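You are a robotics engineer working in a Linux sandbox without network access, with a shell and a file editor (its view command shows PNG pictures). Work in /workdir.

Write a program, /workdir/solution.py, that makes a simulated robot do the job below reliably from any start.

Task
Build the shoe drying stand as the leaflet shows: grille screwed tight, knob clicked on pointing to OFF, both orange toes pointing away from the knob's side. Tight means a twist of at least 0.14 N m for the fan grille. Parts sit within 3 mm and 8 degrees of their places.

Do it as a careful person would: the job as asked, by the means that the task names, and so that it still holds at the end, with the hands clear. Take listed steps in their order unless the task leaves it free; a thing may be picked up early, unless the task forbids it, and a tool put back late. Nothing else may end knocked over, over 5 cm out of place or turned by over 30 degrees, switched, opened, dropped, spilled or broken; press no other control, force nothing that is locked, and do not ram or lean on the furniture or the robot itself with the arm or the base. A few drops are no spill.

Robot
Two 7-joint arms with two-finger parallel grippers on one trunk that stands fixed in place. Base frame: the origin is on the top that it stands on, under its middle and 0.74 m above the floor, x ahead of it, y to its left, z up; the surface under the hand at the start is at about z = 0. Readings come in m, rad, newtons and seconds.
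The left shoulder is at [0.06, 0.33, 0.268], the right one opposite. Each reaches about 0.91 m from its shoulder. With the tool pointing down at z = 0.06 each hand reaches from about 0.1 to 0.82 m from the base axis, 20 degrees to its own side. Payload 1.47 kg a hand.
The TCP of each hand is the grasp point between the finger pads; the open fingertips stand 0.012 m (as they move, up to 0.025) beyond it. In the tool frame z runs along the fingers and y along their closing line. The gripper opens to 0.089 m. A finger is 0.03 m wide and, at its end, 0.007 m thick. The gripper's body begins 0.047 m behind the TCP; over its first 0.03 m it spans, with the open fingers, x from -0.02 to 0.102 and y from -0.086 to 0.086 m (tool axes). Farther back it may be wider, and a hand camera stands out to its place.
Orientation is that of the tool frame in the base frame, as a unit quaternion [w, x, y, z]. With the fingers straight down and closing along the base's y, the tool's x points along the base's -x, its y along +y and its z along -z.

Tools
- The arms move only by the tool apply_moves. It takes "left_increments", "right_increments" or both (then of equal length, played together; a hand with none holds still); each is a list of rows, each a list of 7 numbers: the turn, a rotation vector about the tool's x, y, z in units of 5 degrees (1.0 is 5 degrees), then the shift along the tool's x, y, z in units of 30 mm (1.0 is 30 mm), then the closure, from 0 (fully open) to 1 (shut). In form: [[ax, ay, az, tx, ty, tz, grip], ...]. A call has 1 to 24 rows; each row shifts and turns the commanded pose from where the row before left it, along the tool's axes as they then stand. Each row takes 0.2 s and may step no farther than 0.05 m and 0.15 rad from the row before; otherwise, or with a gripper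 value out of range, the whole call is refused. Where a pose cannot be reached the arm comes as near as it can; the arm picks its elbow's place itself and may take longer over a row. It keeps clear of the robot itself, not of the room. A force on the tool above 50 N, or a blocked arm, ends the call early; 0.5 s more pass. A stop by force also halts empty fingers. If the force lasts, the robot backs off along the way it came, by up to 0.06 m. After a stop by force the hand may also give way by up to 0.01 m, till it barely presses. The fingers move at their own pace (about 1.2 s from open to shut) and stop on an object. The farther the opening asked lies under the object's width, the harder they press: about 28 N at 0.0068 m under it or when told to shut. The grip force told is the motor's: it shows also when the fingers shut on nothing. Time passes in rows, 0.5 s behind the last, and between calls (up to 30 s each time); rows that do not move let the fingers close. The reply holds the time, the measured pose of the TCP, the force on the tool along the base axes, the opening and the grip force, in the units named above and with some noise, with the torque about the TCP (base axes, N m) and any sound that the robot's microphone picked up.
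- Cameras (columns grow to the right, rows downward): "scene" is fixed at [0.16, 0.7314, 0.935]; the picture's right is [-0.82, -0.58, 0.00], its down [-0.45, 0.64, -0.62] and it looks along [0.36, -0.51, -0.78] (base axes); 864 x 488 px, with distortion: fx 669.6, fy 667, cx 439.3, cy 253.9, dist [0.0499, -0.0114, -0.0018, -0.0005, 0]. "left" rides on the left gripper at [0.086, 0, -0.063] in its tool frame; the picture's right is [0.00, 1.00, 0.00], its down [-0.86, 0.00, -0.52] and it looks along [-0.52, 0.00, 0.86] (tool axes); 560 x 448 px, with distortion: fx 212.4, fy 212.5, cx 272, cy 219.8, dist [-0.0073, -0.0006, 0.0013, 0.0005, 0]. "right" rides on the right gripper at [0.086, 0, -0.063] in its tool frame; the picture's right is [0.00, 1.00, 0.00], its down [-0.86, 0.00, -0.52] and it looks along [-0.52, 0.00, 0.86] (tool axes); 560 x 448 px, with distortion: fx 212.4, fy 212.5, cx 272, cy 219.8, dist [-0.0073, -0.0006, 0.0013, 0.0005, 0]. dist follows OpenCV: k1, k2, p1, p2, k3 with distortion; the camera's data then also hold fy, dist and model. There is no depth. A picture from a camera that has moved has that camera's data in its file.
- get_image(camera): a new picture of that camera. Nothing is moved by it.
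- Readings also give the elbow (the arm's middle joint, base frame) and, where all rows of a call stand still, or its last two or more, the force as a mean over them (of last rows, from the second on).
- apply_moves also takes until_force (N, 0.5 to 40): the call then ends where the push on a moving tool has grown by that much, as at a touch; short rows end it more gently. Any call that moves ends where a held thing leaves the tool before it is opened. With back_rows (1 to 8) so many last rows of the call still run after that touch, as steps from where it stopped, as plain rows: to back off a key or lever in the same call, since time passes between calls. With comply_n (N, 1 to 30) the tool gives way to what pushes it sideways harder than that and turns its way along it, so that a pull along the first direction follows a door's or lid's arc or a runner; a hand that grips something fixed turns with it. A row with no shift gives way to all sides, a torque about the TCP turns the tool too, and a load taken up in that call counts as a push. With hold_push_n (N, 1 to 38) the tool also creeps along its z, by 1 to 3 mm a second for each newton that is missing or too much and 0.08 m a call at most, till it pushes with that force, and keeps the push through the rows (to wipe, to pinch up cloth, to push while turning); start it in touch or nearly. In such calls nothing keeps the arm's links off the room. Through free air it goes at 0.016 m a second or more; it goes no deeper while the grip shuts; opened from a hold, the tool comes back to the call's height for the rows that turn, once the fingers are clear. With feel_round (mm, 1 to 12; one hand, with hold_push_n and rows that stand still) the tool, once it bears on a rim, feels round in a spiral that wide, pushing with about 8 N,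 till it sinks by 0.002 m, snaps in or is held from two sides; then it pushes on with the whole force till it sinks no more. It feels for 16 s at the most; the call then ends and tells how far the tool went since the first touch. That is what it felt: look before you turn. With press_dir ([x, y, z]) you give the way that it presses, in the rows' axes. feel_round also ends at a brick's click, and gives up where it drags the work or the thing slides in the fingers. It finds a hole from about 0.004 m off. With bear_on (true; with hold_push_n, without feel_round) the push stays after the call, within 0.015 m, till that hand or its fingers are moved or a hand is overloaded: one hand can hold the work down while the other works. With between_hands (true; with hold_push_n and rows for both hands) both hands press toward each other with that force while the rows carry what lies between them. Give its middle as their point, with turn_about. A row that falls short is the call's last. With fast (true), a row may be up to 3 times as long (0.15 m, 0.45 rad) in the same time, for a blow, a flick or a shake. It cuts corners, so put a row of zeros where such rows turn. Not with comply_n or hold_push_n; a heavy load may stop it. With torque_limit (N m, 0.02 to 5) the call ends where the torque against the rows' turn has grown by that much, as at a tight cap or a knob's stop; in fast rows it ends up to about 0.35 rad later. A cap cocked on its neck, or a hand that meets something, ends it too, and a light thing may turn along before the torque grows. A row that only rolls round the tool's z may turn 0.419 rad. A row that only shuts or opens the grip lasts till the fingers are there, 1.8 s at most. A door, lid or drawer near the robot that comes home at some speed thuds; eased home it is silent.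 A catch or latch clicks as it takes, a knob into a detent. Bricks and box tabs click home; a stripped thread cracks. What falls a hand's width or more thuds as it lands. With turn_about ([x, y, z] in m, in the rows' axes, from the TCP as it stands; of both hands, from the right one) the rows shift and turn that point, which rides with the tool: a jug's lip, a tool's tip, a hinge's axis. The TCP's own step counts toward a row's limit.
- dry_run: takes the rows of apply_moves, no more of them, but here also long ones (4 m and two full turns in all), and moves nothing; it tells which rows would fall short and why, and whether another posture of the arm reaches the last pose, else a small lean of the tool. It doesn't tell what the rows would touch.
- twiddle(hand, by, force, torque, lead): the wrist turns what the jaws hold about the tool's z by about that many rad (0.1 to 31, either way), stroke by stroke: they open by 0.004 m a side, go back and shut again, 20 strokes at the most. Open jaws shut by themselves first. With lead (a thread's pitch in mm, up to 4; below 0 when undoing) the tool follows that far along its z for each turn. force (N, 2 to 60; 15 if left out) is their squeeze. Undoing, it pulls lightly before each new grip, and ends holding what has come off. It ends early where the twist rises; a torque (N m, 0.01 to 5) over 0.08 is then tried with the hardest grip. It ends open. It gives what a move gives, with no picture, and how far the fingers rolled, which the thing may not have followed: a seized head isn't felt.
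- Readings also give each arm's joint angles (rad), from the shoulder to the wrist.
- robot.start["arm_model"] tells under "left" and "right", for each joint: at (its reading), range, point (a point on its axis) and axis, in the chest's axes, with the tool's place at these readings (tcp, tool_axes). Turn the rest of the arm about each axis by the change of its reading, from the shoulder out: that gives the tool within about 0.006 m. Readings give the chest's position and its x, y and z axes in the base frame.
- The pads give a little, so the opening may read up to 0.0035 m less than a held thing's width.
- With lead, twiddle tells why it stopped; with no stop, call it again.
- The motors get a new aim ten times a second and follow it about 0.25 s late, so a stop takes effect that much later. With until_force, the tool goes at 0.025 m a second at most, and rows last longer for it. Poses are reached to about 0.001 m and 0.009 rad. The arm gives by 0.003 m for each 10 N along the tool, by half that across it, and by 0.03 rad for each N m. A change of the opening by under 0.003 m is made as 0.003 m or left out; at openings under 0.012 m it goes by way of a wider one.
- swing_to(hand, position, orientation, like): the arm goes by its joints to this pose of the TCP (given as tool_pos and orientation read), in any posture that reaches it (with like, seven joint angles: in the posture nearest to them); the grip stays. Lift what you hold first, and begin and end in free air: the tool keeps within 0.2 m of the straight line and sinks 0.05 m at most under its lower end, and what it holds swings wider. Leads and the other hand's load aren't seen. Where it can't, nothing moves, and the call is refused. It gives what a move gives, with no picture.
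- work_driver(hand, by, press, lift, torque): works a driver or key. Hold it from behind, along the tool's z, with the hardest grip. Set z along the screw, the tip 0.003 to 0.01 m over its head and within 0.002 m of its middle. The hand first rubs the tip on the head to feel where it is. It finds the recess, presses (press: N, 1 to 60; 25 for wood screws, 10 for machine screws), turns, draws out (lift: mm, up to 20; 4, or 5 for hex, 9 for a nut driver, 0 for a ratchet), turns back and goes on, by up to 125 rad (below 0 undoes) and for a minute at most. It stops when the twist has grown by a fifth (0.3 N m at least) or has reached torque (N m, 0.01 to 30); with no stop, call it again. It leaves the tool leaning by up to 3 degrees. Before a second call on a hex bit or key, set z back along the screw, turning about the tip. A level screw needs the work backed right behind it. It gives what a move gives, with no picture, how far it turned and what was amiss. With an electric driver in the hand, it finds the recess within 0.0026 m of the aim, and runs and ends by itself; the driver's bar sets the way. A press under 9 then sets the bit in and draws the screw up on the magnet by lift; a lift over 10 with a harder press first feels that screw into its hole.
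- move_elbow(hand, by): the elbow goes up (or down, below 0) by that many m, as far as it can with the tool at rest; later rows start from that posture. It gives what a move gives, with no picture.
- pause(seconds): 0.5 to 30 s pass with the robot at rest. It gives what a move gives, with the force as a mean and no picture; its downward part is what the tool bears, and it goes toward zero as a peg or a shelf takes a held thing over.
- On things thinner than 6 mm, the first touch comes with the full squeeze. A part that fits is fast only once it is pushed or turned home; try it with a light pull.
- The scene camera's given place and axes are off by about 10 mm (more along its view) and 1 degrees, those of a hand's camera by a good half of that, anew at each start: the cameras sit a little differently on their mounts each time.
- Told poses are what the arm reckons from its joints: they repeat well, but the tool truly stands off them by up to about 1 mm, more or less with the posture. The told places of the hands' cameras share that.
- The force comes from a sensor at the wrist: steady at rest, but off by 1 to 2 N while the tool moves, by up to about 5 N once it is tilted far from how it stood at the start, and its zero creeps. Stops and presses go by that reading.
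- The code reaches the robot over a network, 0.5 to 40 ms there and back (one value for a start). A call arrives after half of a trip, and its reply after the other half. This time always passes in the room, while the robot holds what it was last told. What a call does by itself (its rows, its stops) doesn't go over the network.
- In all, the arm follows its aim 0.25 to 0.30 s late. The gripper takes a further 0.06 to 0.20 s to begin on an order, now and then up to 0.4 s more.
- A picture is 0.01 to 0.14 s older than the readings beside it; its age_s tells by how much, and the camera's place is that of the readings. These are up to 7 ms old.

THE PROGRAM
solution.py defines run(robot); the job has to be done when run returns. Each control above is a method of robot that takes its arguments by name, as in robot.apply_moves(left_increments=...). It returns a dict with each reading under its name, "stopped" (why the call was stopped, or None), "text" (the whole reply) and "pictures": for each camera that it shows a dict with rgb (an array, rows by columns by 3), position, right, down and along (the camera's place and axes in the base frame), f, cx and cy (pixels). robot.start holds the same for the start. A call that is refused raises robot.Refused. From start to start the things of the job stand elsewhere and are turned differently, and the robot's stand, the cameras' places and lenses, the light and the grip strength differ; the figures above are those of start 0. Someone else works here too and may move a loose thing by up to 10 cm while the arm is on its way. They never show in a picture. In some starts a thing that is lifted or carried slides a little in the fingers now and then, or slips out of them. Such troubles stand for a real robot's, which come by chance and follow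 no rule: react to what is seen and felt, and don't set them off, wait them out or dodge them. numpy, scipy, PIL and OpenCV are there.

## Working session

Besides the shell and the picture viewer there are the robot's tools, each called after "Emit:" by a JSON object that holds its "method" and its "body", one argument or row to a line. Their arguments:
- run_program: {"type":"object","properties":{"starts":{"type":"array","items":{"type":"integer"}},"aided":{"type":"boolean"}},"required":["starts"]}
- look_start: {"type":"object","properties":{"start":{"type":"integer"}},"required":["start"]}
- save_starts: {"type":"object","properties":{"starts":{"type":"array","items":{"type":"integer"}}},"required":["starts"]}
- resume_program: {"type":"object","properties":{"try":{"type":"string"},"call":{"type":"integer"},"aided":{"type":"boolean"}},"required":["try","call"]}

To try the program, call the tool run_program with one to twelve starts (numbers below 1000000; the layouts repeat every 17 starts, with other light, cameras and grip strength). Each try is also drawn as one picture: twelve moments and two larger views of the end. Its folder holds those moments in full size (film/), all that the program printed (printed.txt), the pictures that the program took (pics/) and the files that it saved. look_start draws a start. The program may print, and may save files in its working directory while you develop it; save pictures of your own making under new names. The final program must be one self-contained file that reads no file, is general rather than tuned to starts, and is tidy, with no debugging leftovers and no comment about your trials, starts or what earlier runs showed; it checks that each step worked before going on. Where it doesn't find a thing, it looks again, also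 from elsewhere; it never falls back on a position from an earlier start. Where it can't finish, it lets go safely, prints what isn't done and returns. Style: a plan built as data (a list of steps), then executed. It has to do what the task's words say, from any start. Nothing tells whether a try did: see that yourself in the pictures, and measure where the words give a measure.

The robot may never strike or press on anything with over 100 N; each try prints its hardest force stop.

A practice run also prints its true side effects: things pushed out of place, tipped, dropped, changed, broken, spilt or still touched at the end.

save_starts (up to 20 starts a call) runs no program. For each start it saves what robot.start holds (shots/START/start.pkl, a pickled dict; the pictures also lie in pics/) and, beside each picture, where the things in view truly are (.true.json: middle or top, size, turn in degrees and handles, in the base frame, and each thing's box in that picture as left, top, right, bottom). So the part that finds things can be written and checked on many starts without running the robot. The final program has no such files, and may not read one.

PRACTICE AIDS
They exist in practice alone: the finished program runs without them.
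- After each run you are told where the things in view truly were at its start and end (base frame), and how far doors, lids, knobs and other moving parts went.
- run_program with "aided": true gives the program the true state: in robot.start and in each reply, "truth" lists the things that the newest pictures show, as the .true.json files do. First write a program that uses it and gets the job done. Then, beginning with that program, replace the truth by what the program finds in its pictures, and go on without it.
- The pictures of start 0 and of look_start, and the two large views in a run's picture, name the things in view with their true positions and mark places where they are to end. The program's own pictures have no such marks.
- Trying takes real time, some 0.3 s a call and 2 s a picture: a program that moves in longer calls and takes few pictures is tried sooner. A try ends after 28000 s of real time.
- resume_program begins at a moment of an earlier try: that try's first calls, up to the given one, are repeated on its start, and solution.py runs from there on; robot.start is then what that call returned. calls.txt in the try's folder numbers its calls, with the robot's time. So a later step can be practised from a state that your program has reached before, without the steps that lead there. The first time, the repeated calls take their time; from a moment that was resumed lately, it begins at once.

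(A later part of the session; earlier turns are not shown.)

Emit:
{"method": "run_program", "body": {
  "starts": [67,137,138,139,140,141],
  "aided": true
}}

```text
start 67: the program ran to its end; ended at 1910 s after 1040 calls; force stops 0; side effects: none; picture: runs/044_start67/film.png
truly, at the start (base frame, m): drying stand base middle [0.695, 0.06, 0.039], turned -90.0 degrees; long air duct middle [0.549, 0.146, 0.048], turned -49.0 degrees; long air duct middle [0.555, -0.22, 0.048], turned 64.0 degrees; long air duct middle [0.67, 0.303, 0.048], turned 46.0 degrees; long air duct middle [0.893, -0.075, 0.048], turned -24.0 degrees; short air duct middle [0.602, 0.441, 0.036], turned 3.0 degrees; shoe nozzle middle [0.672, 0.451, 0.029], turned 29.0 degrees; glove paddle middle [0.769, 0.348, 0.04], turned 0.0 degrees; short air duct middle [0.746, -0.229, 0.036], turned 42.0 degrees; shoe nozzle middle [0.614, -0.331, 0.029], turned 135.0 degrees; glove paddle middle [0.872, -0.185, 0.04], turned 104.0 degrees; fan wheel middle [0.406, 0.14, 0.017], turned -95.0 degrees; odor filter middle [0.789, 0.273, 0.023], turned -122.0 degrees; fan grille middle [0.556, -0.142, 0.011], turned 70.0 degrees; timer knob middle [0.572, 0.046, 0.009], turned 58.0 degrees
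truly, at the end (base frame, m): drying stand base middle [0.573, 0.094, 0.039], turned -82.0 degrees; long air duct middle [0.55, -0.04, 0.1], turned -82.0 degrees; long air duct middle [0.627, 0.039, 0.1], turned 98.0 degrees; long air duct middle [0.515, 0.218, 0.1], turned 98.0 degrees; long air duct middle [0.61, 0.162, 0.1], turned 98.0 degrees; short air duct middle [0.609, 0.162, 0.168], turned -82.0 degrees; shoe nozzle middle [0.64, 0.042, 0.216], turned -82.0 degrees; glove paddle middle [0.55, -0.039, 0.172], turned -82.0 degrees; short air duct middle [0.626, 0.039, 0.168], turned 8.0 degrees; shoe nozzle middle [0.623, 0.164, 0.216], turned -82.0 degrees; glove paddle middle [0.515, 0.218, 0.172], turned 98.0 degrees; fan wheel middle [0.541, 0.09, 0.069], turned -58.0 degrees; odor filter middle [0.527, 0.16, 0.075], turned -82.0 degrees; fan grille middle [0.541, 0.09, 0.082], turned -1.0 degrees; timer knob middle [0.538, 0.019, 0.061], turned -81.0 degrees
wrist [1.641, 0.866, -1.066, 1.71, -2.754, -1.651, 2.492] -> [0.775, 0.792, 0.312, 1.087, -0.216, 2.002, 0.019]
wrist ([0.518, 0.92, 0.82, 1.072, -0.496, 2.079, 0.208], np.False_) -> [0.138, -0.044, 0.037, 1.655, 0.0, 1.531, -0.129]
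Trouble at 'lay out the parts that are hard to get at': the left arm stopped in row 3 (left hand): the held thing left the tool
drop rear long duct: Trouble at 'put the long ducts on the base': injected
drop rear long duct: Trouble at 'put the long ducts on the base': injected
drop short duct: Trouble at 'put the short ducts on the rear long ducts': injected
The stand is built.
CHECK worst 2.0 mm 179 deg; filter [ 0.2 -0.4 -0. ] yaw 0 tilt 179
elbow 0.29 t=1910 cpu 290s calls 1039 pics 191

start 137: the program ran to its end; ended at 1833 s after 895 calls; force stops 0; side effects: none; picture: runs/044_start137/film.png
truly, at the start (base frame, m): drying stand base middle [0.564, -0.054, 0.039], turned -91.0 degrees; long air duct middle [0.597, 0.277, 0.048], turned -13.0 degrees; long air duct middle [0.329, -0.096, 0.048], turned 147.0 degrees; long air duct middle [0.607, 0.366, 0.048], turned -63.0 degrees; long air duct middle [0.613, -0.374, 0.048], turned 39.0 degrees; short air duct middle [0.52, 0.186, 0.036], turned -15.0 degrees; shoe nozzle middle [0.383, 0.008, 0.029], turned 1.0 degrees; glove paddle middle [0.507, 0.296, 0.04], turned -89.0 degrees; short air duct middle [0.431, -0.462, 0.036], turned -151.0 degrees; shoe nozzle middle [0.39, -0.25, 0.029], turned -86.0 degrees; glove paddle middle [0.654, -0.284, 0.04], turned 70.0 degrees; fan wheel middle [0.756, -0.114, 0.017], turned 122.0 degrees; odor filter middle [0.621, 0.184, 0.023], turned 147.0 degrees; fan grille middle [0.406, 0.266, 0.011], turned 110.0 degrees; timer knob middle [0.501, -0.356, 0.009], turned 128.0 degrees
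truly, at the end (base frame, m): drying stand base middle [0.563, -0.054, 0.039], turned -91.0 degrees; long air duct middle [0.611, 0.007, 0.1], turned -1.0 degrees; long air duct middle [0.608, -0.117, 0.1], turned -1.0 degrees; long air duct middle [0.526, 0.077, 0.1], turned -91.0 degrees; long air duct middle [0.52, -0.183, 0.1], turned -1.0 degrees; short air duct middle [0.61, 0.008, 0.168], turned -1.0 degrees; shoe nozzle middle [0.623, -0.117, 0.216], turned -90.0 degrees; glove paddle middle [0.52, -0.182, 0.172], turned 89.0 degrees; short air duct middle [0.608, -0.117, 0.168], turned -90.0 degrees; shoe nozzle middle [0.624, 0.008, 0.216], turned -91.0 degrees; glove paddle middle [0.526, 0.077, 0.172], turned 89.0 degrees; fan wheel middle [0.531, -0.054, 0.069], turned 143.0 degrees; odor filter middle [0.529, 0.019, 0.075], turned 89.0 degrees; fan grille middle [0.531, -0.053, 0.082], turned 14.0 degrees; timer knob middle [0.517, -0.123, 0.061], turned -92.0 degrees
wrist [-0.185, 0.222, 1.204, 2.105, -0.176, 1.669, 0.089] -> [0.513, 0.927, 0.836, 1.065, -0.508, 2.086, 0.218]
wrist ([0.503, 0.927, 0.852, 1.073, -0.515, 2.082, 0.223], np.False_) -> [0.122, -0.049, 0.049, 1.66, 0.005, 1.529, -0.126]
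Trouble at 'set the knob on its shaft': the knob is not where it was
drop knob: Trouble at 'set the knob on its shaft': injected
drop front long duct: Trouble at 'put the long ducts on the base': injected
drop nozzle: Trouble at 'put the nozzles on the short ducts, toes away from the knob's side': injected
The stand is built.
CHECK worst 1.5 mm 1 deg
elbow 0.38 t=1833 cpu 654s calls 894 pics 160

start 138: the program ran to its end; ended at 1168 s after 683 calls; force stops 0; side effects: none; picture: runs/044_start138/film.png
truly, at the start (base frame, m): drying stand base middle [0.606, -0.025, 0.039], turned -88.0 degrees; long air duct middle [0.565, 0.358, 0.048], turned 48.0 degrees; long air duct middle [0.778, -0.128, 0.048], turned -165.0 degrees; long air duct middle [0.337, 0.296, 0.048], turned 44.0 degrees; long air duct middle [0.642, -0.24, 0.048], turned -127.0 degrees; short air duct middle [0.728, 0.25, 0.036], turned -154.0 degrees; shoe nozzle middle [0.615, 0.244, 0.029], turned -100.0 degrees; glove paddle middle [0.389, 0.148, 0.04], turned 16.0 degrees; short air duct middle [0.703, -0.413, 0.036], turned -41.0 degrees; shoe nozzle middle [0.563, -0.267, 0.029], turned -166.0 degrees; glove paddle middle [0.36, -0.326, 0.04], turned 77.0 degrees; fan wheel middle [0.442, 0.069, 0.017], turned -108.0 degrees; odor filter middle [0.626, -0.339, 0.023], turned -105.0 degrees; fan grille middle [0.288, -0.074, 0.011], turned 149.0 degrees; timer knob middle [0.47, -0.05, 0.009], turned 98.0 degrees
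truly, at the end (base frame, m): drying stand base middle [0.584, -0.028, 0.039], turned -89.0 degrees; long air duct middle [0.543, 0.102, 0.1], turned 91.0 degrees; long air duct middle [0.546, -0.158, 0.1], turned -179.0 degrees; long air duct middle [0.629, 0.035, 0.1], turned 91.0 degrees; long air duct middle [0.631, -0.089, 0.1], turned -179.0 degrees; short air duct middle [0.629, 0.035, 0.168], turned -89.0 degrees; shoe nozzle middle [0.643, 0.036, 0.216], turned -89.0 degrees; glove paddle middle [0.542, 0.102, 0.172], turned -89.0 degrees; short air duct middle [0.631, -0.089, 0.168], turned 1.0 degrees; shoe nozzle middle [0.645, -0.088, 0.216], turned -89.0 degrees; glove paddle middle [0.545, -0.157, 0.172], turned 91.0 degrees; fan wheel middle [0.552, -0.028, 0.069], turned -123.0 degrees; odor filter middle [0.548, 0.044, 0.075], turned -89.0 degrees; fan grille middle [0.552, -0.028, 0.082], turned 59.0 degrees; timer knob middle [0.54, -0.098, 0.061], turned -92.0 degrees
wrist [2.18, 0.293, -1.29, 2.105, 0.119, 1.655, -0.276] -> [1.428, 0.942, -0.89, 1.086, 0.41, 2.042, -0.431]
wrist ([0.496, 0.929, 0.862, 1.077, -0.517, 2.08, 0.227], np.False_) -> [0.164, -0.049, 0.012, 1.66, -0.003, 1.527, -0.115]
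drop grille: Trouble at 'set the grille on the housing': injected
drop grille: Trouble at 'set the grille on the housing': injected
drop grille: Trouble at 'set the grille on the housing': injected
The stand is built.
CHECK worst 2.1 mm 3 deg
elbow 0.35 t=1168 cpu 91s calls 682 pics 119

start 139: the program ran to its end; ended at 1126 s after 629 calls; force stops 0; side effects: none; picture: runs/044_start139/film.png
truly, at the start (base frame, m): drying stand base middle [0.49, 0.05, 0.039], turned -90.0 degrees; long air duct middle [0.66, -0.021, 0.048], turned -147.0 degrees; long air duct middle [0.471, -0.164, 0.048], turned -87.0 degrees; long air duct middle [0.351, 0.2, 0.048], turned 124.0 degrees; long air duct middle [0.346, -0.033, 0.048], turned 80.0 degrees; short air duct middle [0.305, 0.325, 0.036], turned -13.0 degrees; shoe nozzle middle [0.222, 0.135, 0.029], turned -157.0 degrees; glove paddle middle [0.551, 0.44, 0.04], turned -171.0 degrees; short air duct middle [0.467, -0.25, 0.036], turned 173.0 degrees; shoe nozzle middle [0.72, -0.14, 0.029], turned -26.0 degrees; glove paddle middle [0.617, -0.131, 0.04], turned -151.0 degrees; fan wheel middle [0.326, 0.397, 0.017], turned -64.0 degrees; odor filter middle [0.256, -0.195, 0.023], turned 58.0 degrees; fan grille middle [0.445, 0.356, 0.011], turned 115.0 degrees; timer knob middle [0.324, -0.307, 0.009], turned 16.0 degrees
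truly, at the end (base frame, m): drying stand base middle [0.49, 0.05, 0.039], turned -90.0 degrees; long air duct middle [0.449, -0.08, 0.1], turned 180.0 degrees; long air duct middle [0.536, 0.112, 0.1], turned 0.0 degrees; long air duct middle [0.449, 0.18, 0.1], turned 90.0 degrees; long air duct middle [0.299, 0.03, 0.017], turned -144.0 degrees; short air duct middle [0.305, 0.325, 0.036], turned -13.0 degrees; shoe nozzle middle [0.222, 0.135, 0.029], turned -157.0 degrees; glove paddle middle [0.551, 0.44, 0.04], turned -171.0 degrees; short air duct middle [0.467, -0.25, 0.036], turned 173.0 degrees; shoe nozzle middle [0.72, -0.14, 0.029], turned -26.0 degrees; glove paddle middle [0.617, -0.131, 0.04], turned -151.0 degrees; odor filter middle [0.454, 0.122, 0.076], turned 90.0 degrees; fan grille middle [0.458, 0.05, 0.082], turned 54.0 degrees; timer knob middle [0.444, -0.02, 0.061], turned -91.0 degrees
wrist [1.667, 0.887, -1.112, 1.724, -2.735, -1.651, 2.464] -> [0.785, 0.785, 0.295, 1.093, -0.209, 1.995, 0.007]
wrist ([0.557, 0.887, 0.726, 1.079, -0.436, 2.058, 0.173], np.False_) -> [0.061, -0.049, 0.108, 1.66, 0.005, 1.531, -0.129]
drop knob: Trouble at 'set the knob on its shaft': injected
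drop front long duct: Trouble at 'put the long ducts on the base': injected
Trouble at 'put the long ducts on the base': the right arm fell short
Trouble at 'have both hands free': the right arm fell short
Trouble at 'have both hands free': the right arm fell short
Trouble at 'have both hands free': the right arm fell short
Trouble at 'have both hands free': the right arm fell short
Trouble at 'have both hands free': the right arm fell short
Trouble at 'have both hands free': the right arm fell short
Trouble at 'have both hands free': the right arm fell short
Trouble at 'have both hands free': the right arm fell short
Not done: have both hands free; find the base and all parts; wrist; have the base within reach; lay out the parts that are hard to get at; put the fan wheel on its pin; set the grille on the housing; screw the grille tight; set the knob on its shaft; point the knob to OFF; click the knob on; see that the knob still points to OFF; put the filter in its slot; see that the filter sits straight; put the long ducts on the base; put the short ducts on the rear long ducts; put the nozzles on the short ducts, toes away from the knob's side; put the paddles on the front long ducts; check the stand; take the hands away
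CHECK worst 356.9 mm 81 deg; rear long duct [ 68.  -87.   -0.4] yaw 0 tilt 0; short duct [-213.  -231.  -131.9] yaw -13 tilt 0; short duct [ 238.   -69.  -131.9] yaw -7 tilt 0; nozzle [ 252.   169.8 -187.1] yaw 64 tilt 0; nozzle [ 128.   169.8 -187.1] yaw 64 tilt 0; paddle [-260.  101. -132.] yaw -81 tilt 0; paddle [  51.  167. -132.] yaw -61 tilt 0
elbow 0.41 t=1126 cpu 246s calls 628 pics 90

start 140: the program ran to its end; ended at 1234 s after 606 calls; force stops 0; side effects: none; picture: runs/044_start140/film.png
truly, at the start (base frame, m): drying stand base middle [0.748, -0.189, 0.039], turned -132.0 degrees; long air duct middle [0.319, 0.074, 0.048], turned -1.0 degrees; long air duct middle [0.5, 0.046, 0.048], turned 155.0 degrees; long air duct middle [0.507, 0.223, 0.048], turned -5.0 degrees; long air duct middle [0.423, -0.169, 0.048], turned 132.0 degrees; short air duct middle [0.443, 0.096, 0.036], turned -177.0 degrees; shoe nozzle middle [0.54, 0.363, 0.029], turned -93.0 degrees; glove paddle middle [0.701, 0.189, 0.04], turned -128.0 degrees; short air duct middle [0.466, -0.361, 0.036], turned 124.0 degrees; shoe nozzle middle [0.516, -0.025, 0.029], turned 119.0 degrees; glove paddle middle [0.502, -0.178, 0.04], turned 5.0 degrees; fan wheel middle [0.356, -0.053, 0.017], turned 5.0 degrees; odor filter middle [0.42, -0.293, 0.023], turned -125.0 degrees; fan grille middle [0.324, -0.14, 0.011], turned 107.0 degrees; timer knob middle [0.464, 0.152, 0.009], turned 52.0 degrees
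truly, at the end (base frame, m): drying stand base middle [0.607, -0.184, 0.039], turned -122.0 degrees; long air duct middle [0.5, 0.046, 0.048], turned 155.0 degrees; long air duct middle [0.507, 0.223, 0.048], turned -5.0 degrees; long air duct middle [0.423, -0.169, 0.048], turned 132.0 degrees; glove paddle middle [0.551, 0.126, 0.04], turned 150.0 degrees; short air duct middle [0.471, -0.367, 0.036], turned 119.0 degrees; shoe nozzle middle [0.516, -0.024, 0.029], turned 117.0 degrees; odor filter middle [0.385, -0.29, 0.006], turned 32.0 degrees; fan grille middle [0.58, -0.167, 0.082], turned -164.0 degrees; timer knob middle [0.532, -0.219, 0.061], turned -120.0 degrees
wrist [-0.098, 0.197, 1.107, 2.1, -0.159, 1.665, 0.07] -> [0.522, 0.909, 0.806, 1.075, -0.482, 2.073, 0.206]
wrist ([0.534, 0.894, 0.766, 1.087, -0.461, 2.061, 0.188], np.False_) -> [0.173, -0.045, 0.002, 1.656, 0.002, 1.534, -0.122]
drop grille: Trouble at 'set the grille on the housing': injected
Trouble at 'set the grille on the housing': the grille is not where it was
drop knob: Trouble at 'set the knob on its shaft': injected
Trouble at 'set the knob on its shaft': the left arm stopped in row 1 (left hand): the held thing left the tool
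drop filter: Trouble at 'put the filter in its slot': injected
Trouble at 'put the filter in its slot': no free way for the left arm
Trouble at 'put the filter in its slot': no free way for the left arm
Trouble at 'put the filter in its slot': no free way for the left arm
Trouble at 'put the filter in its slot': no free way for the left arm
Trouble at 'put the filter in its slot': no free way for the left arm
Trouble at 'put the filter in its slot': no free way for the left arm
Trouble at 'put the filter in its slot': no free way for the left arm
Not done: put the filter in its slot; see that the filter sits straight; put the long ducts on the base; put the short ducts on the rear long ducts; put the nozzles on the short ducts, toes away from the knob's side; put the paddles on the front long ducts; check the stand; take the hands away
CHECK worst 412.2 mm 121 deg; fan wheel unseen; grille unseen; knob unseen; filter [279.5 -96.1 -69. ] yaw -26 tilt 90; rear long duct [ 146.8 -210.   -52.4] yaw -16 tilt 0; rear long duct [  22.8 -210.   -52.4] yaw -16 tilt 0; front long duct [ 214.8 -124.   -52.4] yaw -16 tilt 0; front long duct [ -45.2 -124.   -52.4] yaw -16 tilt 0; short duct [ 289.3  -64.4 -131.9] yaw -29 tilt 0; short duct [ 165.3  -64.4 -131.9] yaw -29 tilt 0; nozzle [ -25.5 -222.2 -187.1] yaw -121 tilt 0; nozzle [-149.5 -222.2 -187.1] yaw -121 tilt 0; paddle [-103.2 -171.8 -132. ] yaw -88 tilt 0; paddle [ -83.6 -381.5 -132. ] yaw 2 tilt 0
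elbow 0.37 t=1234 cpu 253s calls 605 pics 112

start 141: the program ran to its end; ended at 1716 s after 909 calls; force stops 0; side effects: none; picture: runs/044_start141/film.png
truly, at the start (base frame, m): drying stand base middle [0.587, 0.062, 0.039], turned -89.0 degrees; long air duct middle [0.727, 0.343, 0.048], turned 166.0 degrees; long air duct middle [0.726, -0.099, 0.048], turned -117.0 degrees; long air duct middle [0.733, 0.075, 0.048], turned -47.0 degrees; long air duct middle [0.451, -0.126, 0.048], turned -4.0 degrees; short air duct middle [0.408, 0.435, 0.036], turned 138.0 degrees; shoe nozzle middle [0.439, -0.028, 0.029], turned 53.0 degrees; glove paddle middle [0.536, 0.289, 0.04], turned -155.0 degrees; short air duct middle [0.766, -0.376, 0.036], turned 62.0 degrees; shoe nozzle middle [0.757, -0.209, 0.029], turned -60.0 degrees; glove paddle middle [0.505, -0.273, 0.04], turned -45.0 degrees; fan wheel middle [0.402, 0.253, 0.017], turned 22.0 degrees; odor filter middle [0.303, -0.022, 0.023], turned -45.0 degrees; fan grille middle [0.43, -0.192, 0.011], turned 88.0 degrees; timer knob middle [0.416, 0.141, 0.009], turned -173.0 degrees
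truly, at the end (base frame, m): drying stand base middle [0.575, 0.034, 0.039], turned -87.0 degrees; long air duct middle [0.617, 0.099, 0.1], turned 3.0 degrees; long air duct middle [0.542, -0.098, 0.1], turned -177.0 degrees; long air duct middle [0.528, 0.162, 0.1], turned 3.0 degrees; long air duct middle [0.624, -0.025, 0.1], turned 93.0 degrees; short air duct middle [0.617, 0.099, 0.168], turned 3.0 degrees; shoe nozzle middle [0.631, 0.1, 0.216], turned -87.0 degrees; glove paddle middle [0.528, 0.162, 0.172], turned 94.0 degrees; short air duct middle [0.625, -0.025, 0.168], turned 92.0 degrees; shoe nozzle middle [0.639, -0.025, 0.216], turned -87.0 degrees; glove paddle middle [0.542, -0.098, 0.172], turned 93.0 degrees; fan wheel middle [0.543, 0.033, 0.069], turned 29.0 degrees; odor filter middle [0.535, 0.104, 0.075], turned -87.0 degrees; fan grille middle [0.543, 0.032, 0.082], turned 57.0 degrees; timer knob middle [0.534, -0.038, 0.061], turned -85.0 degrees
wrist [1.67, 0.892, -1.112, 1.724, -2.733, -1.655, 2.464] -> [0.773, 0.792, 0.311, 1.084, -0.216, 2.004, 0.016]
wrist ([1.161, 0.73, -0.325, 1.48, -3.058, -1.655, 2.916], np.True_) -> [2.761, 0.476, -2.32, 1.855, -2.628, -1.318, 2.487]
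Trouble at 'set the grille on the housing': the grille does not sit rightly
drop knob: Trouble at 'set the knob on its shaft': injected
drop front long duct: Trouble at 'put the long ducts on the base': injected
drop rear long duct: Trouble at 'put the long ducts on the base': injected
Trouble at 'put the short ducts on the rear long ducts': the left arm stopped in row 4 (left hand): the held thing left the tool
Trouble at 'put the nozzles on the short ducts, toes away from the knob's side': the base is not where it was
The stand is built.
CHECK worst 1.3 mm 2 deg
elbow 0.34 t=1716 cpu 307s calls 908 pics 162
```

```bash
cd /workdir; wc -l src/*.py; cat src/c_arm.py
```

```text
   214 src/a_geometry.py
   207 src/b_kit.py
   202 src/c_arm.py
   371 src/d_sight.py
   110 src/e_room.py
   131 src/e_rummage.py
   330 src/f_plan.py
   278 src/g_watch.py
   482 src/h_build.py
  2325 total


# ---------------------------------------------------------------- moving an arm

FULL_OPENING = 0.0889
STRETCH = 0.640
FLIP = turn("x", 180)
RADIUS, AZIMUTH, HEIGHT, ROLL = 0, 1, 2, 5


class Trouble(Exception):
    """Something did not go as planned; the step has to be planned anew from what is seen."""


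class Arm:
    """One arm. Its ways are laid out in polar form about its shoulder:
    radius, azimuth, height, two angles of lean, and the roll of the camera away from outward.
    """

    def __init__(self, robot, hand, readings):
        self.robot, self.hand, self.readings = robot, hand, readings
        self.side = 1 if hand == "left" else -1
        chest = frame(np.array(readings["chest axes"]).T, readings["chest position"])
        self.shoulder = apply(chest, readings["arm_model"][hand]["point"][1])
        self.joint_ranges = np.array(readings["arm_model"][hand]["range"])
        x, y, z = apply(inverse(self.pose), readings["pictures"][hand]["position"]) / MM
        self.camera_shape = Shape([np.vstack([block((x - 22, x + 32), (y - 24, y + 24), (z + 19, z - 40)),
                                              block((30,), (-15, 15), (-110, -150))])])
        self.closure = 0.0
        self.sounds = ""

    @property
    def pose(self):
        w, x, y, z = self.readings[self.hand + "_orientation"]
        return frame(Rotation.from_quat([x, y, z, w]).as_matrix(), self.readings[self.hand + "_tool_pos"])

    @property
    def opening(self):
        return self.readings[self.hand + "_opening"]

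    @property
    def joints(self):
        return self.readings[self.hand + "_joint angles"]

    @property
    def at_its_end(self):
        """Whether a joint can turn no farther."""
        return abs(self.joint_ranges.T - self.joints).min() < 0.05

    @property
    def turned_over(self):
        """Whether the forearm has rolled onto its back."""
        return abs(self.joints[4]) > 1.6

    @property
    def wound_up(self):
        """Whether the work has twisted the arm far, or bent the wrist over backward."""
        return abs(self.joints[0]) > 2.2 or abs(self.joints[2]) > 1.3 or self.turned_over or self.joints[5] < 0.2

    @property
    def drawn_back(self):
        """Whether the upper arm leans back; stretching out from there winds it up."""
        return self.joints[1] < -0.45

    @property
    def here(self):
        """The present pose in polar form, with the roll wound as the wrist is."""
        polar = self.polar(self.pose)
        wrist = self.side * np.degrees(self.joints[4] + self.joints[6])
        polar[ROLL] = wrist + wrap(polar[ROLL] - wrist)
        return polar

    def cloud(self, opening):
        """Points all over the hand and its camera, in the tool's frame."""
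        return np.vstack([hand_shape(round(opening / MM)).cloud, self.camera_shape.cloud])

    def polar(self, poses):
        x, y = np.moveaxis(poses[..., :2, 3] - self.shoulder[:2], -1, 0)
        azimuth = np.arctan2(y, x)
        local = spin(-azimuth[..., None] * [0, 0, 1]) @ poses[..., :3, :3] @ FLIP[:3, :3]
        up = local[..., 2]
        lean = unit(np.cross([0, 0, 1], up)) * np.arccos(np.clip(up[..., 2:], -1, 1))
        rest = spin(-lean) @ local
        roll = np.arctan2(rest[..., 1, 0], rest[..., 0, 0])
        return np.stack([np.hypot(x, y), np.degrees(azimuth), poses[..., 2, 3],
                         np.degrees(lean[..., 0]), np.degrees(lean[..., 1]), np.degrees(roll)], -1)

    def poses(self, polar):
        angle = np.radians(polar)
        result = np.zeros(polar.shape[:-1] + (4, 4))
        result[..., :3, :3] = (spin(angle[..., [AZIMUTH]] * [0, 0, 1]) @ spin(angle[..., 3:] * [1, 1, 0])
                               @ spin(angle[..., [ROLL]] * [0, 0, 1]) @ FLIP[:3, :3])
        result[..., 0, 3] = self.shoulder[0] + polar[..., RADIUS] * np.cos(angle[..., AZIMUTH])
        result[..., 1, 3] = self.shoulder[1] + polar[..., RADIUS] * np.sin(angle[..., AZIMUTH])
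        result[..., 2, 3], result[..., 3, 3] = polar[..., HEIGHT], 1
        return result

    @staticmethod
    def wrist_offset(polar):
        """From the TCP to the wrist's centre: outward, sideways, up."""
        up = spin(np.radians(polar[..., 3:]) * [1, 1, 0])[..., 2]
        return 0.247 * up + 0.076 * unit(up * up[..., :1] - [1, 0, 0])

    def forearm(self, polar):
        """Points along the lowest line that the underside of forearm and wrist can take."""
        wrist = self.wrist_offset(polar) + polar[:, [RADIUS, RADIUS, HEIGHT]] * [1, 0, 1]
        elbow = np.array([0.16, 0, self.shoulder[2] + 0.03])
        line = wrist[:, None] + (elbow - wrist)[:, None] * np.linspace(0, 0.7, 14)[:, None]
        up = spin(np.radians(polar[:, 3:]) * [1, 1, 0])[..., 2]
        hanging = wrist - self.wrist_offset(polar) + 0.247 * up + 0.076 * (up * up[:, 2:] - [0, 0, 1])
        line = np.hstack([line, hanging[:, None], wrist[:, None] + [(0.045, 0, 0.02), (-0.045, 0, 0.02)]])
        girth = [(0, -0.06), (0.04, -0.045), (-0.04, -0.045), (0.085, -0.015), (-0.085, -0.015)]
        points = np.hstack([line + (0, across, down) for across, down in girth])
        return points @ spin(-np.radians(polar[:, [AZIMUTH]]) * [0, 0, 1]) + self.shoulder * [1, 1, 0]

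    def radius_range(self, polar):
        """The least and the greatest radius at which this height and lean can be had."""
        out, across, up = np.moveaxis(self.wrist_offset(polar), -1, 0)
        rise = polar[..., HEIGHT] + up - self.shoulder[2]
        return 0.14 - out, np.sqrt(np.maximum(STRETCH ** 2 - across ** 2 - rise ** 2, 0)) - out

    def within_reach(self, polar, rise=0.0):
        result = np.array(polar, float)
        result[..., HEIGHT] += rise
        result[..., RADIUS] = np.clip(result[..., RADIUS], *self.radius_range(result))
        return result

    def leg(self, start, end, step=0.04):
        """Polar waypoints from start to end, each no more than a row from the one before."""
        fine = self.within_reach(np.linspace(start, end, 41))
        poses = self.poses(fine)
        moved = np.linalg.norm(np.diff(poses[:, :3, 3], axis=0), axis=1)
        turned = np.linalg.norm(np.diff(poses[:, :3, :3], axis=0), axis=(1, 2)) / np.sqrt(2)
        rows = np.r_[0, np.cumsum(np.maximum(moved / step, turned / 0.125) + 1e-6)]
        marks = np.linspace(0, rows[-1], int(np.ceil(rows[-1])) + 1)[1:]
        return np.stack([np.interp(marks, rows, column) for column in fine.T], -1)

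    def command(self, control, **arguments):
        reply = getattr(self.robot, control)(**arguments)
        self.readings.update(reply)
        self.sounds += "".join(line for line in reply["text"].splitlines() if line.startswith("heard"))
        return reply

    def rows(self, poses):
        steps = [to_step(inverse(a) @ b) for a, b in zip([self.pose, *poses], poses)]
        return [np.r_[np.degrees(step[3:]) / 5, step[:3] / 0.03, self.closure].tolist() for step in steps]

    def play(self, rows, **options):
        return self.command("apply_moves", **{self.hand + "_increments": rows}, **options)

    def stand(self, count, **options):
        return self.play([[0.0] * 6 + [self.closure]] * count, **options)

    def push(self, force, count):
        """Push along the fingers for so many rows, giving way sideways; then take the push off again."""
        self.stand(count, hold_push_n=force, comply_n=2)
        self.stand(5, hold_push_n=1, comply_n=2)

    def is_at(self, pose):
        distance, angle = gap(self.pose, pose)
        return distance < 0.006 and angle < 1.4

    def follow(self, waypoints, **options):
        """Move through free air; being stopped or falling short is trouble."""
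        for part in np.array_split(self.poses(waypoints), -(-len(waypoints) // 24)):
            reply = self.play(self.rows(list(part)), **options)
            stopped = reply["stopped"]
            if not (stopped or "leant" in reply["text"] or self.is_at(part[-1])) and gap(self.pose, part[-1])[0] < 0.02:
                stopped = self.go(part[-1], **options)["stopped"]
            if stopped or not self.is_at(part[-1]):
                raise Trouble(f"the {self.hand} arm {(stopped or 'fell short').split(';')[0]}")

    def lower(self, pose):
        """Go down to a pose on which nothing should be touched."""
        self.follow(self.leg(self.here, self.polar(pose), 0.01), until_force=6)

    def rise(self, height, **options):
        self.follow(self.leg(self.here, self.within_reach(self.here, height), 0.02), **options)

    def could_follow(self, legs):
        """Ask the robot whether it could take these legs one after the other."""
        marks = np.vstack([leg[::-8][::-1] for leg in legs])[-24:]
        reply = self.robot.dry_run(**{self.hand + "_increments": self.rows(list(self.poses(marks)))})
        return "fall short" not in reply["text"]

    def go(self, target, step=0.02, **options):
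        """A short straight move."""
        start = self.pose
        distance, angle = gap(start, target)
        count = min(int(max(distance / step, angle / 7)) + 1, 24)
        return self.play(self.rows([blend(start, target, (i + 1) / count) for i in range(count)]), **options)

    def swing(self, polar):
        """Go by the joints to an upright pose, into the posture that has the elbow on top."""
        pose, angle = self.poses(polar), np.radians(polar) * self.side
        self.command("swing_to", hand=self.hand, position=pose[:3, 3].tolist(),
                     orientation=np.roll(Rotation.from_matrix(pose[:3, :3]).as_quat(), 1).tolist(),
                     like=[-angle[AZIMUTH], 0, 0, 1.7, 0, 1.5, angle[ROLL]])

    def set_opening(self, width):
        self.closure = float(np.clip(1 - width / FULL_OPENING, 0, 1))
        return self.stand(1)
```

```bash
cd /workdir; cat src/g_watch.py
```

```text
# ---------------------------------------------------------------- keeping track of things

LEEWAY = 0.008          # by how much a thing seen from aside may seem to have moved
IN_SEAT = np.array([0.001, 0.001, 0.01, 0, 0, 0.4])
SURVEY = [(0.40, -25, 0.34, -150), (0.40, -15, 0.34, -90), (0.38, -15, 0.34, -10), (0.40, -35, 0.34, 60),
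          (0.44, -35, 0.34, 145), (0.56, -35, 0.33, 100), (0.56, -30, 0.33, -140)]     # for the left arm
PARKED, AHEAD, AT_REST = (0.3, 65, 0.36), (0.46, -10, 0.38), (0.3, 5, 0.4)


class Watcher:
    """Moves the arms about, takes pictures and keeps the scene up to date."""

    def __init__(self, robot):
        readings = dict(robot.start)
        self.arms = [Arm(robot, hand, readings) for hand in HANDS]
        self.cameras = {arm: Camera() for arm in self.arms}
        self.scene = Scene(self.arms)
        self.troubles = Trouble, robot.Refused
        self.hold = None        # how a thing is held just now
        self.suspect = None     # a place that has to be looked at before the work goes on
        self.vouched = set()    # things that one picture missed, but that were then found unmoved

    def way(self, arm, start, goal, hold):
        cloud = hold.cloud if hold else arm.cloud(arm.opening)
        legs = route(arm, start, goal, cloud, Relief(self.scene.obstacles(hold and hold.thing)))
        if legs is None:
            raise Trouble(f"no free way for the {arm.hand} arm")
        return legs

    def steer(self, arm, goal, may_unwind=True):
        """Go to a polar pose. If a joint comes to its end on the way, go back, unwind and set out anew."""
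        for leg in self.way(arm, arm.here, goal, self.hold if self.hold and self.hold.arm is arm else None):
            start = arm.here
            try:
                arm.follow(leg)
            except Trouble as trouble:
                if not (may_unwind and arm.at_its_end and "fell short" in str(trouble)):
                    raise
                with contextlib.suppress(Trouble):
                    arm.follow(arm.leg(arm.here, start))
                self.unwind(arm)
                return self.steer(arm, goal, may_unwind=False)

    @staticmethod
    def station(arm, radius, azimuth, height):
        return np.array([radius, arm.side * azimuth, height, 0, 0, np.clip(arm.here[ROLL], -120, 120)])

    def unwind(self, arm):
        """Go up high, and there swing into the plain posture."""
        high = arm.within_reach(arm.here, AHEAD[HEIGHT] - arm.here[HEIGHT])
        with contextlib.suppress(*self.troubles):
            if arm.turned_over and arm.joints[5] < 0:       # it then gets up only with the hand leaning inward
                high[3:5] = 0, -20
                arm.follow(arm.leg(arm.here, high))
            self.steer(arm, high, may_unwind=False)
            if arm.joints[5] > 0.2 and not arm.turned_over:
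                self.steer(arm, self.station(arm, *AHEAD), may_unwind=False)
        tallest = max(part.top for part in self.scene.parts if not (self.hold and self.hold.thing is part))
        with contextlib.suppress(*self.troubles):
            if arm.here[HEIGHT] > tallest + (0.125 if self.hold else 0.07):
                arm.swing(self.station(arm, *AHEAD))

    def park(self, arm):
        if gap(arm.pose, arm.poses(self.station(arm, *PARKED)))[0] > 0.02:
            if arm.wound_up:
                self.unwind(arm)
            self.steer(arm, self.station(arm, *PARKED))

    def make_room_for(self, arm):
        """Park the other arm, and give this one a posture from which it can go anywhere."""
        for other in self.arms:
            if other is not arm:
                self.park(other)
        if arm.wound_up or arm.drawn_back:
            self.unwind(arm)

    def look(self, arm):
        return View(arm.command("get_image", camera=arm.hand)["pictures"][arm.hand], arm, self.cameras[arm])

    def look_from(self, arm, stations):
        """A picture from each station, or from as near to it as the arm gets."""
        self.make_room_for(arm)
        views = []
        for station in stations:
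            with contextlib.suppress(Trouble):
                self.steer(arm, station)
            views.append(self.look(arm))
        return views

    def look_at(self, place, height=0.2):
        """Pictures of a place from all round. While the base is lost, they are taken from above all that is on it."""
        if self.scene.base.lost:
            height = max(height, *(thing.top + 0.06 for thing in self.scene.assembly()))
        arm = min(self.arms, key=lambda arm: upright_at(arm, place)[RADIUS])
        rolls = np.array([-135, -45, 45, 135]) * (1 if arm.here[ROLL] < 0 else -1)
        stations = upright_at(arm, place * [1, 1, 0] + [0, 0, height]) + np.outer(rolls, np.eye(6)[ROLL])
        stations[:, [RADIUS, AZIMUTH]] = stations[:, [RADIUS, AZIMUTH]].clip([0.28, -80], [1, 80])
        relief = Relief(self.scene.obstacles())
        for _ in range(7):
            cramped = relief.margins_kept(arm, stations, arm.cloud(arm.opening)) < len(MARGINS)
            stations = arm.within_reach(stations, 0.025 * cramped)
        return self.look_from(arm, stations)

    def survey(self):
        """Pictures of the whole table with both cameras."""
        views = []
        for arm in self.arms:
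            new = self.look_from(arm, [np.array([radius, arm.side * azimuth, height, 0, 0, arm.side * roll])
                                       for radius, azimuth, height, roll in SURVEY])
            self.cameras[arm].table_colour = np.median([view.rgb[:220:4, ::4] for view in new], axis=(0, 1, 2))
            views += new
        return views

    def refit(self, thing, start, views, others, close):
        """The pose fitted from a start, and the share of the edges borne out, or None if too few of them show.
        The base's long sides fit even when it is shifted, so from close by its deck's fittings are judged too."""
        pieces = self.scene.assembly() if thing is self.scene.base else [thing]
        body = [Thing(piece.kind, start @ inverse(thing.pose) @ piece.pose) for piece in pieces]
        fit(body, views, body + others, (8, 6, 4, 3, 2) if views else (), pivot=shift(*body[0].middle))
        results = []
        for above, allowance in [(-np.inf, 0), ((DECK + 4) * MM, 0.1)][:2 if thing is self.scene.base and close else 1]:
            shares, counts = np.transpose([support(piece, views, body + others, above) for piece in body])
            if counts.sum() > 10 + 40 * len(views):
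                results.append(shares @ counts / counts.sum() + allowance)
        return body[0].pose, min(results, default=None)

    def review(self, things, views, leeway=0.0):
        """Fit the things anew where the pictures show them well, but ignore shifts within the leeway.
        Those that are not there count as lost."""
        scene, close = self.scene, len(views) == 1
        for thing in things:
            others = scene.known(thing, *scene.seated.values()) if thing is scene.base else scene.known(thing)
            shown = best_views(thing, views, others, 5)
            pose, share = self.refit(thing, thing.pose, shown, others, close)
            if share is None:
                continue
            if share < 0.5:
                trial, (offsets, blurs) = Thing(thing.kind, thing.pose), shifts_to_try(thing, shown, 0.1)
                slide(trial, shown, blurs, others, offsets)
                other_pose, other_share = self.refit(thing, trial.pose, shown, others, close)
                if (other_share or 0) > share + 0.15:
                    pose, share = other_pose, other_share
            moved = gap(thing.pose, pose)[0]
            if share < (0.42 if thing.lost else 0.27) or (close and moved > 0.012):
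                thing.lost = thing.lost or thing not in self.vouched
            elif moved >= leeway or thing.lost:
                scene.move(thing, pose)

    def review_near(self, place, view, aim=None):
        """Make sure that all round a place still stands as it is known; the thing aimed at is located anew."""
        near = [part for part in self.scene.loose
                if apart(part.middle, place) < 0.16 and not (self.hold and self.hold.thing is part)]
        if beside(self.scene.base.pose, place) < 0.12:
            near.insert(0, self.scene.base)
        for thing in near:
            self.review([thing], [view], leeway=0 if thing is aim else LEEWAY)
        self.insist_on(near)

    def insist_on(self, things):
        for thing in things:
            if thing.lost:
                self.suspect = thing.middle
                raise Trouble(f"the {thing.kind.name} is not where it was")

    def find_base(self, views, calibrate):
        """Try the places that have the base's colour, and judge each by the base and all that is seated on it."""
        base = self.scene.base
        for _, seed in Volume(views, [], WORK_AREA, 0.008).likely_poses(BASE, 3):
            for view in views if calibrate else []:
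                view.camera.correction = np.eye(4)
            trial = Thing(BASE, seed)
            for reaches in (12, 10, 8, 6, 4), (6, 4, 3, 2.5):
                trial = settle(trial, views, [])[0]
                fit([trial], views, [], reaches, calibrate=calibrate)
            fits = [self.refit(base, trial.pose @ turn("z", angle), views, [], close=False) for angle in (0, 180)]
            pose, share = max(fits, key=lambda entry: entry[1] or 0)
            if share and share > 0.35:
                return self.scene.move(base, pose)

    def find_standing(self, kinds, views):
        for kind in kinds:
            lost = [thing for thing in self.scene.lost if thing.kind is kind]
            for thing, found in zip(lost, search(kind, len(lost), views, self.scene.known()) if lost else []):
                self.scene.move(thing, found.pose)

    def find_seated(self, views):
        """Note the parts that have ended up in a seat after all."""
        scene = self.scene
        for seat, part in itertools.product(SEATS, scene.parts):
            near = part.upright and apart(part.pose[:3, 3], seat.pose(scene.base)[:3, 3]) < 0.01
            if near and seat.kind is part.kind and scene.is_open(seat) and part not in scene.seated.values():
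                before = part.pose, part.lost
                if self.gauge(part, seat, views) < (seat.proud + 3) * MM:
                    scene.seated[seat] = part
                else:
                    part.pose, part.lost = before

    def get_bearings(self):
        """Find everything for the first time, and learn from it how the cameras sit on the hands."""
        scene, views = self.scene, self.survey()
        self.find_base(views, calibrate=True)
        if scene.base.lost:
            raise Trouble("the base is not to be seen")
        for _ in range(2):
            self.find_standing([LEAFLET, *PARTS], views)
            fit(scene.known(scene.leaflet), views, scene.known(), (7, 6, 5, 4, 3, 2, 2), calibrate=True)
        scene.map_table(views)

    def update_base(self, views):
        self.review([self.scene.base], views, LEEWAY)
        if self.scene.base.lost:
            self.find_base(views, calibrate=False)
        self.find_standing([LEAFLET], views)
        return not self.scene.base.lost

    def update(self, place):
        """Bring the scene round a place up to date from close pictures; tell which parts have turned up."""
        scene, views, found = self.scene, self.look_at(place), []
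        if self.update_base(views):
            self.review([part for part in scene.loose if apart(part.middle, place) < 0.25], views, LEEWAY)
            self.find_seated(views)
            for part in scene.parts:
                pose = Rummage(part.kind, views, scene).find(part) if part.lost else None
                if pose is not None:
                    scene.move(part, pose)
                    found.append(part)
                    self.find_seated(views)
        return found

    def examine(self, place):
        """Look round a place; what turns up far to the side of it is looked at again from close by."""
        for part in self.update(place):
            if part in self.scene.loose and apart(part.middle, place) > 0.15:
                part.lost = True
                self.update(part.middle)

    def likely_places(self):
        """Where to look for what is lost: where a survey shows something unaccounted for, then all over."""
        views = self.survey()
        if self.update_base(views):
            for part in self.scene.parts:
                places = Rummage(part.kind, views, self.scene).patches() if part.lost else []
                yield from (place for place in places if part.lost)
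        yield from block((0.2, 0.45, 0.7), (0.4, 0.13, -0.13, -0.4), [0])

    def take_stock(self):
        """Know where everything is, looking first where the last trouble arose."""
        scene = self.scene
        if scene.table is None:
            self.get_bearings()
        doubted = {thing: thing.pose for thing in scene.lost}
        if self.suspect is not None:
            for part in scene.loose:
                part.lost = np.linalg.norm(part.middle - self.suspect) < 0.01
            self.examine(self.suspect)
            self.suspect = None
        places = self.likely_places()
        while scene.lost:
            place = next(places, None)
            if place is None:
                raise Trouble(f"the {scene.lost[0].kind.name} is not to be seen")
            self.examine(place)
        self.vouched |= {thing for thing, pose in doubted.items() if gap(pose, thing.pose)[0] < 0.004}

    def gauge(self, part, seat, views):
        """Find how a part sits in its seat; tell by how much it stands too high, or inf if it is not rightly in."""
        home, others = seat.pose(self.scene.base), self.scene.known(part)
        lowest = home @ turn("z", heading(inverse(home) @ part.pose))
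        trials = [Thing(part.kind, shift(z=height * MM) @ lowest) for height in np.linspace(0, seat.entry, 4)]
        for trial in trials:
            fit([trial], views, others, (6, 5, 4, 3, 3, 2), doubt=IN_SEAT)
        shares = [support(trial, views, others)[0] for trial in trials]
        part.pose, part.lost = trials[np.argmax(shares)].pose, max(shares) < 0.3
        error = inverse(home) @ part.pose
        askew = not part.kind.round and abs(wrap(heading(error), part.kind.period)) > 20
        return np.inf if part.lost or askew or np.hypot(*error[:2, 3]) > 0.004 else error[2, 3]
```

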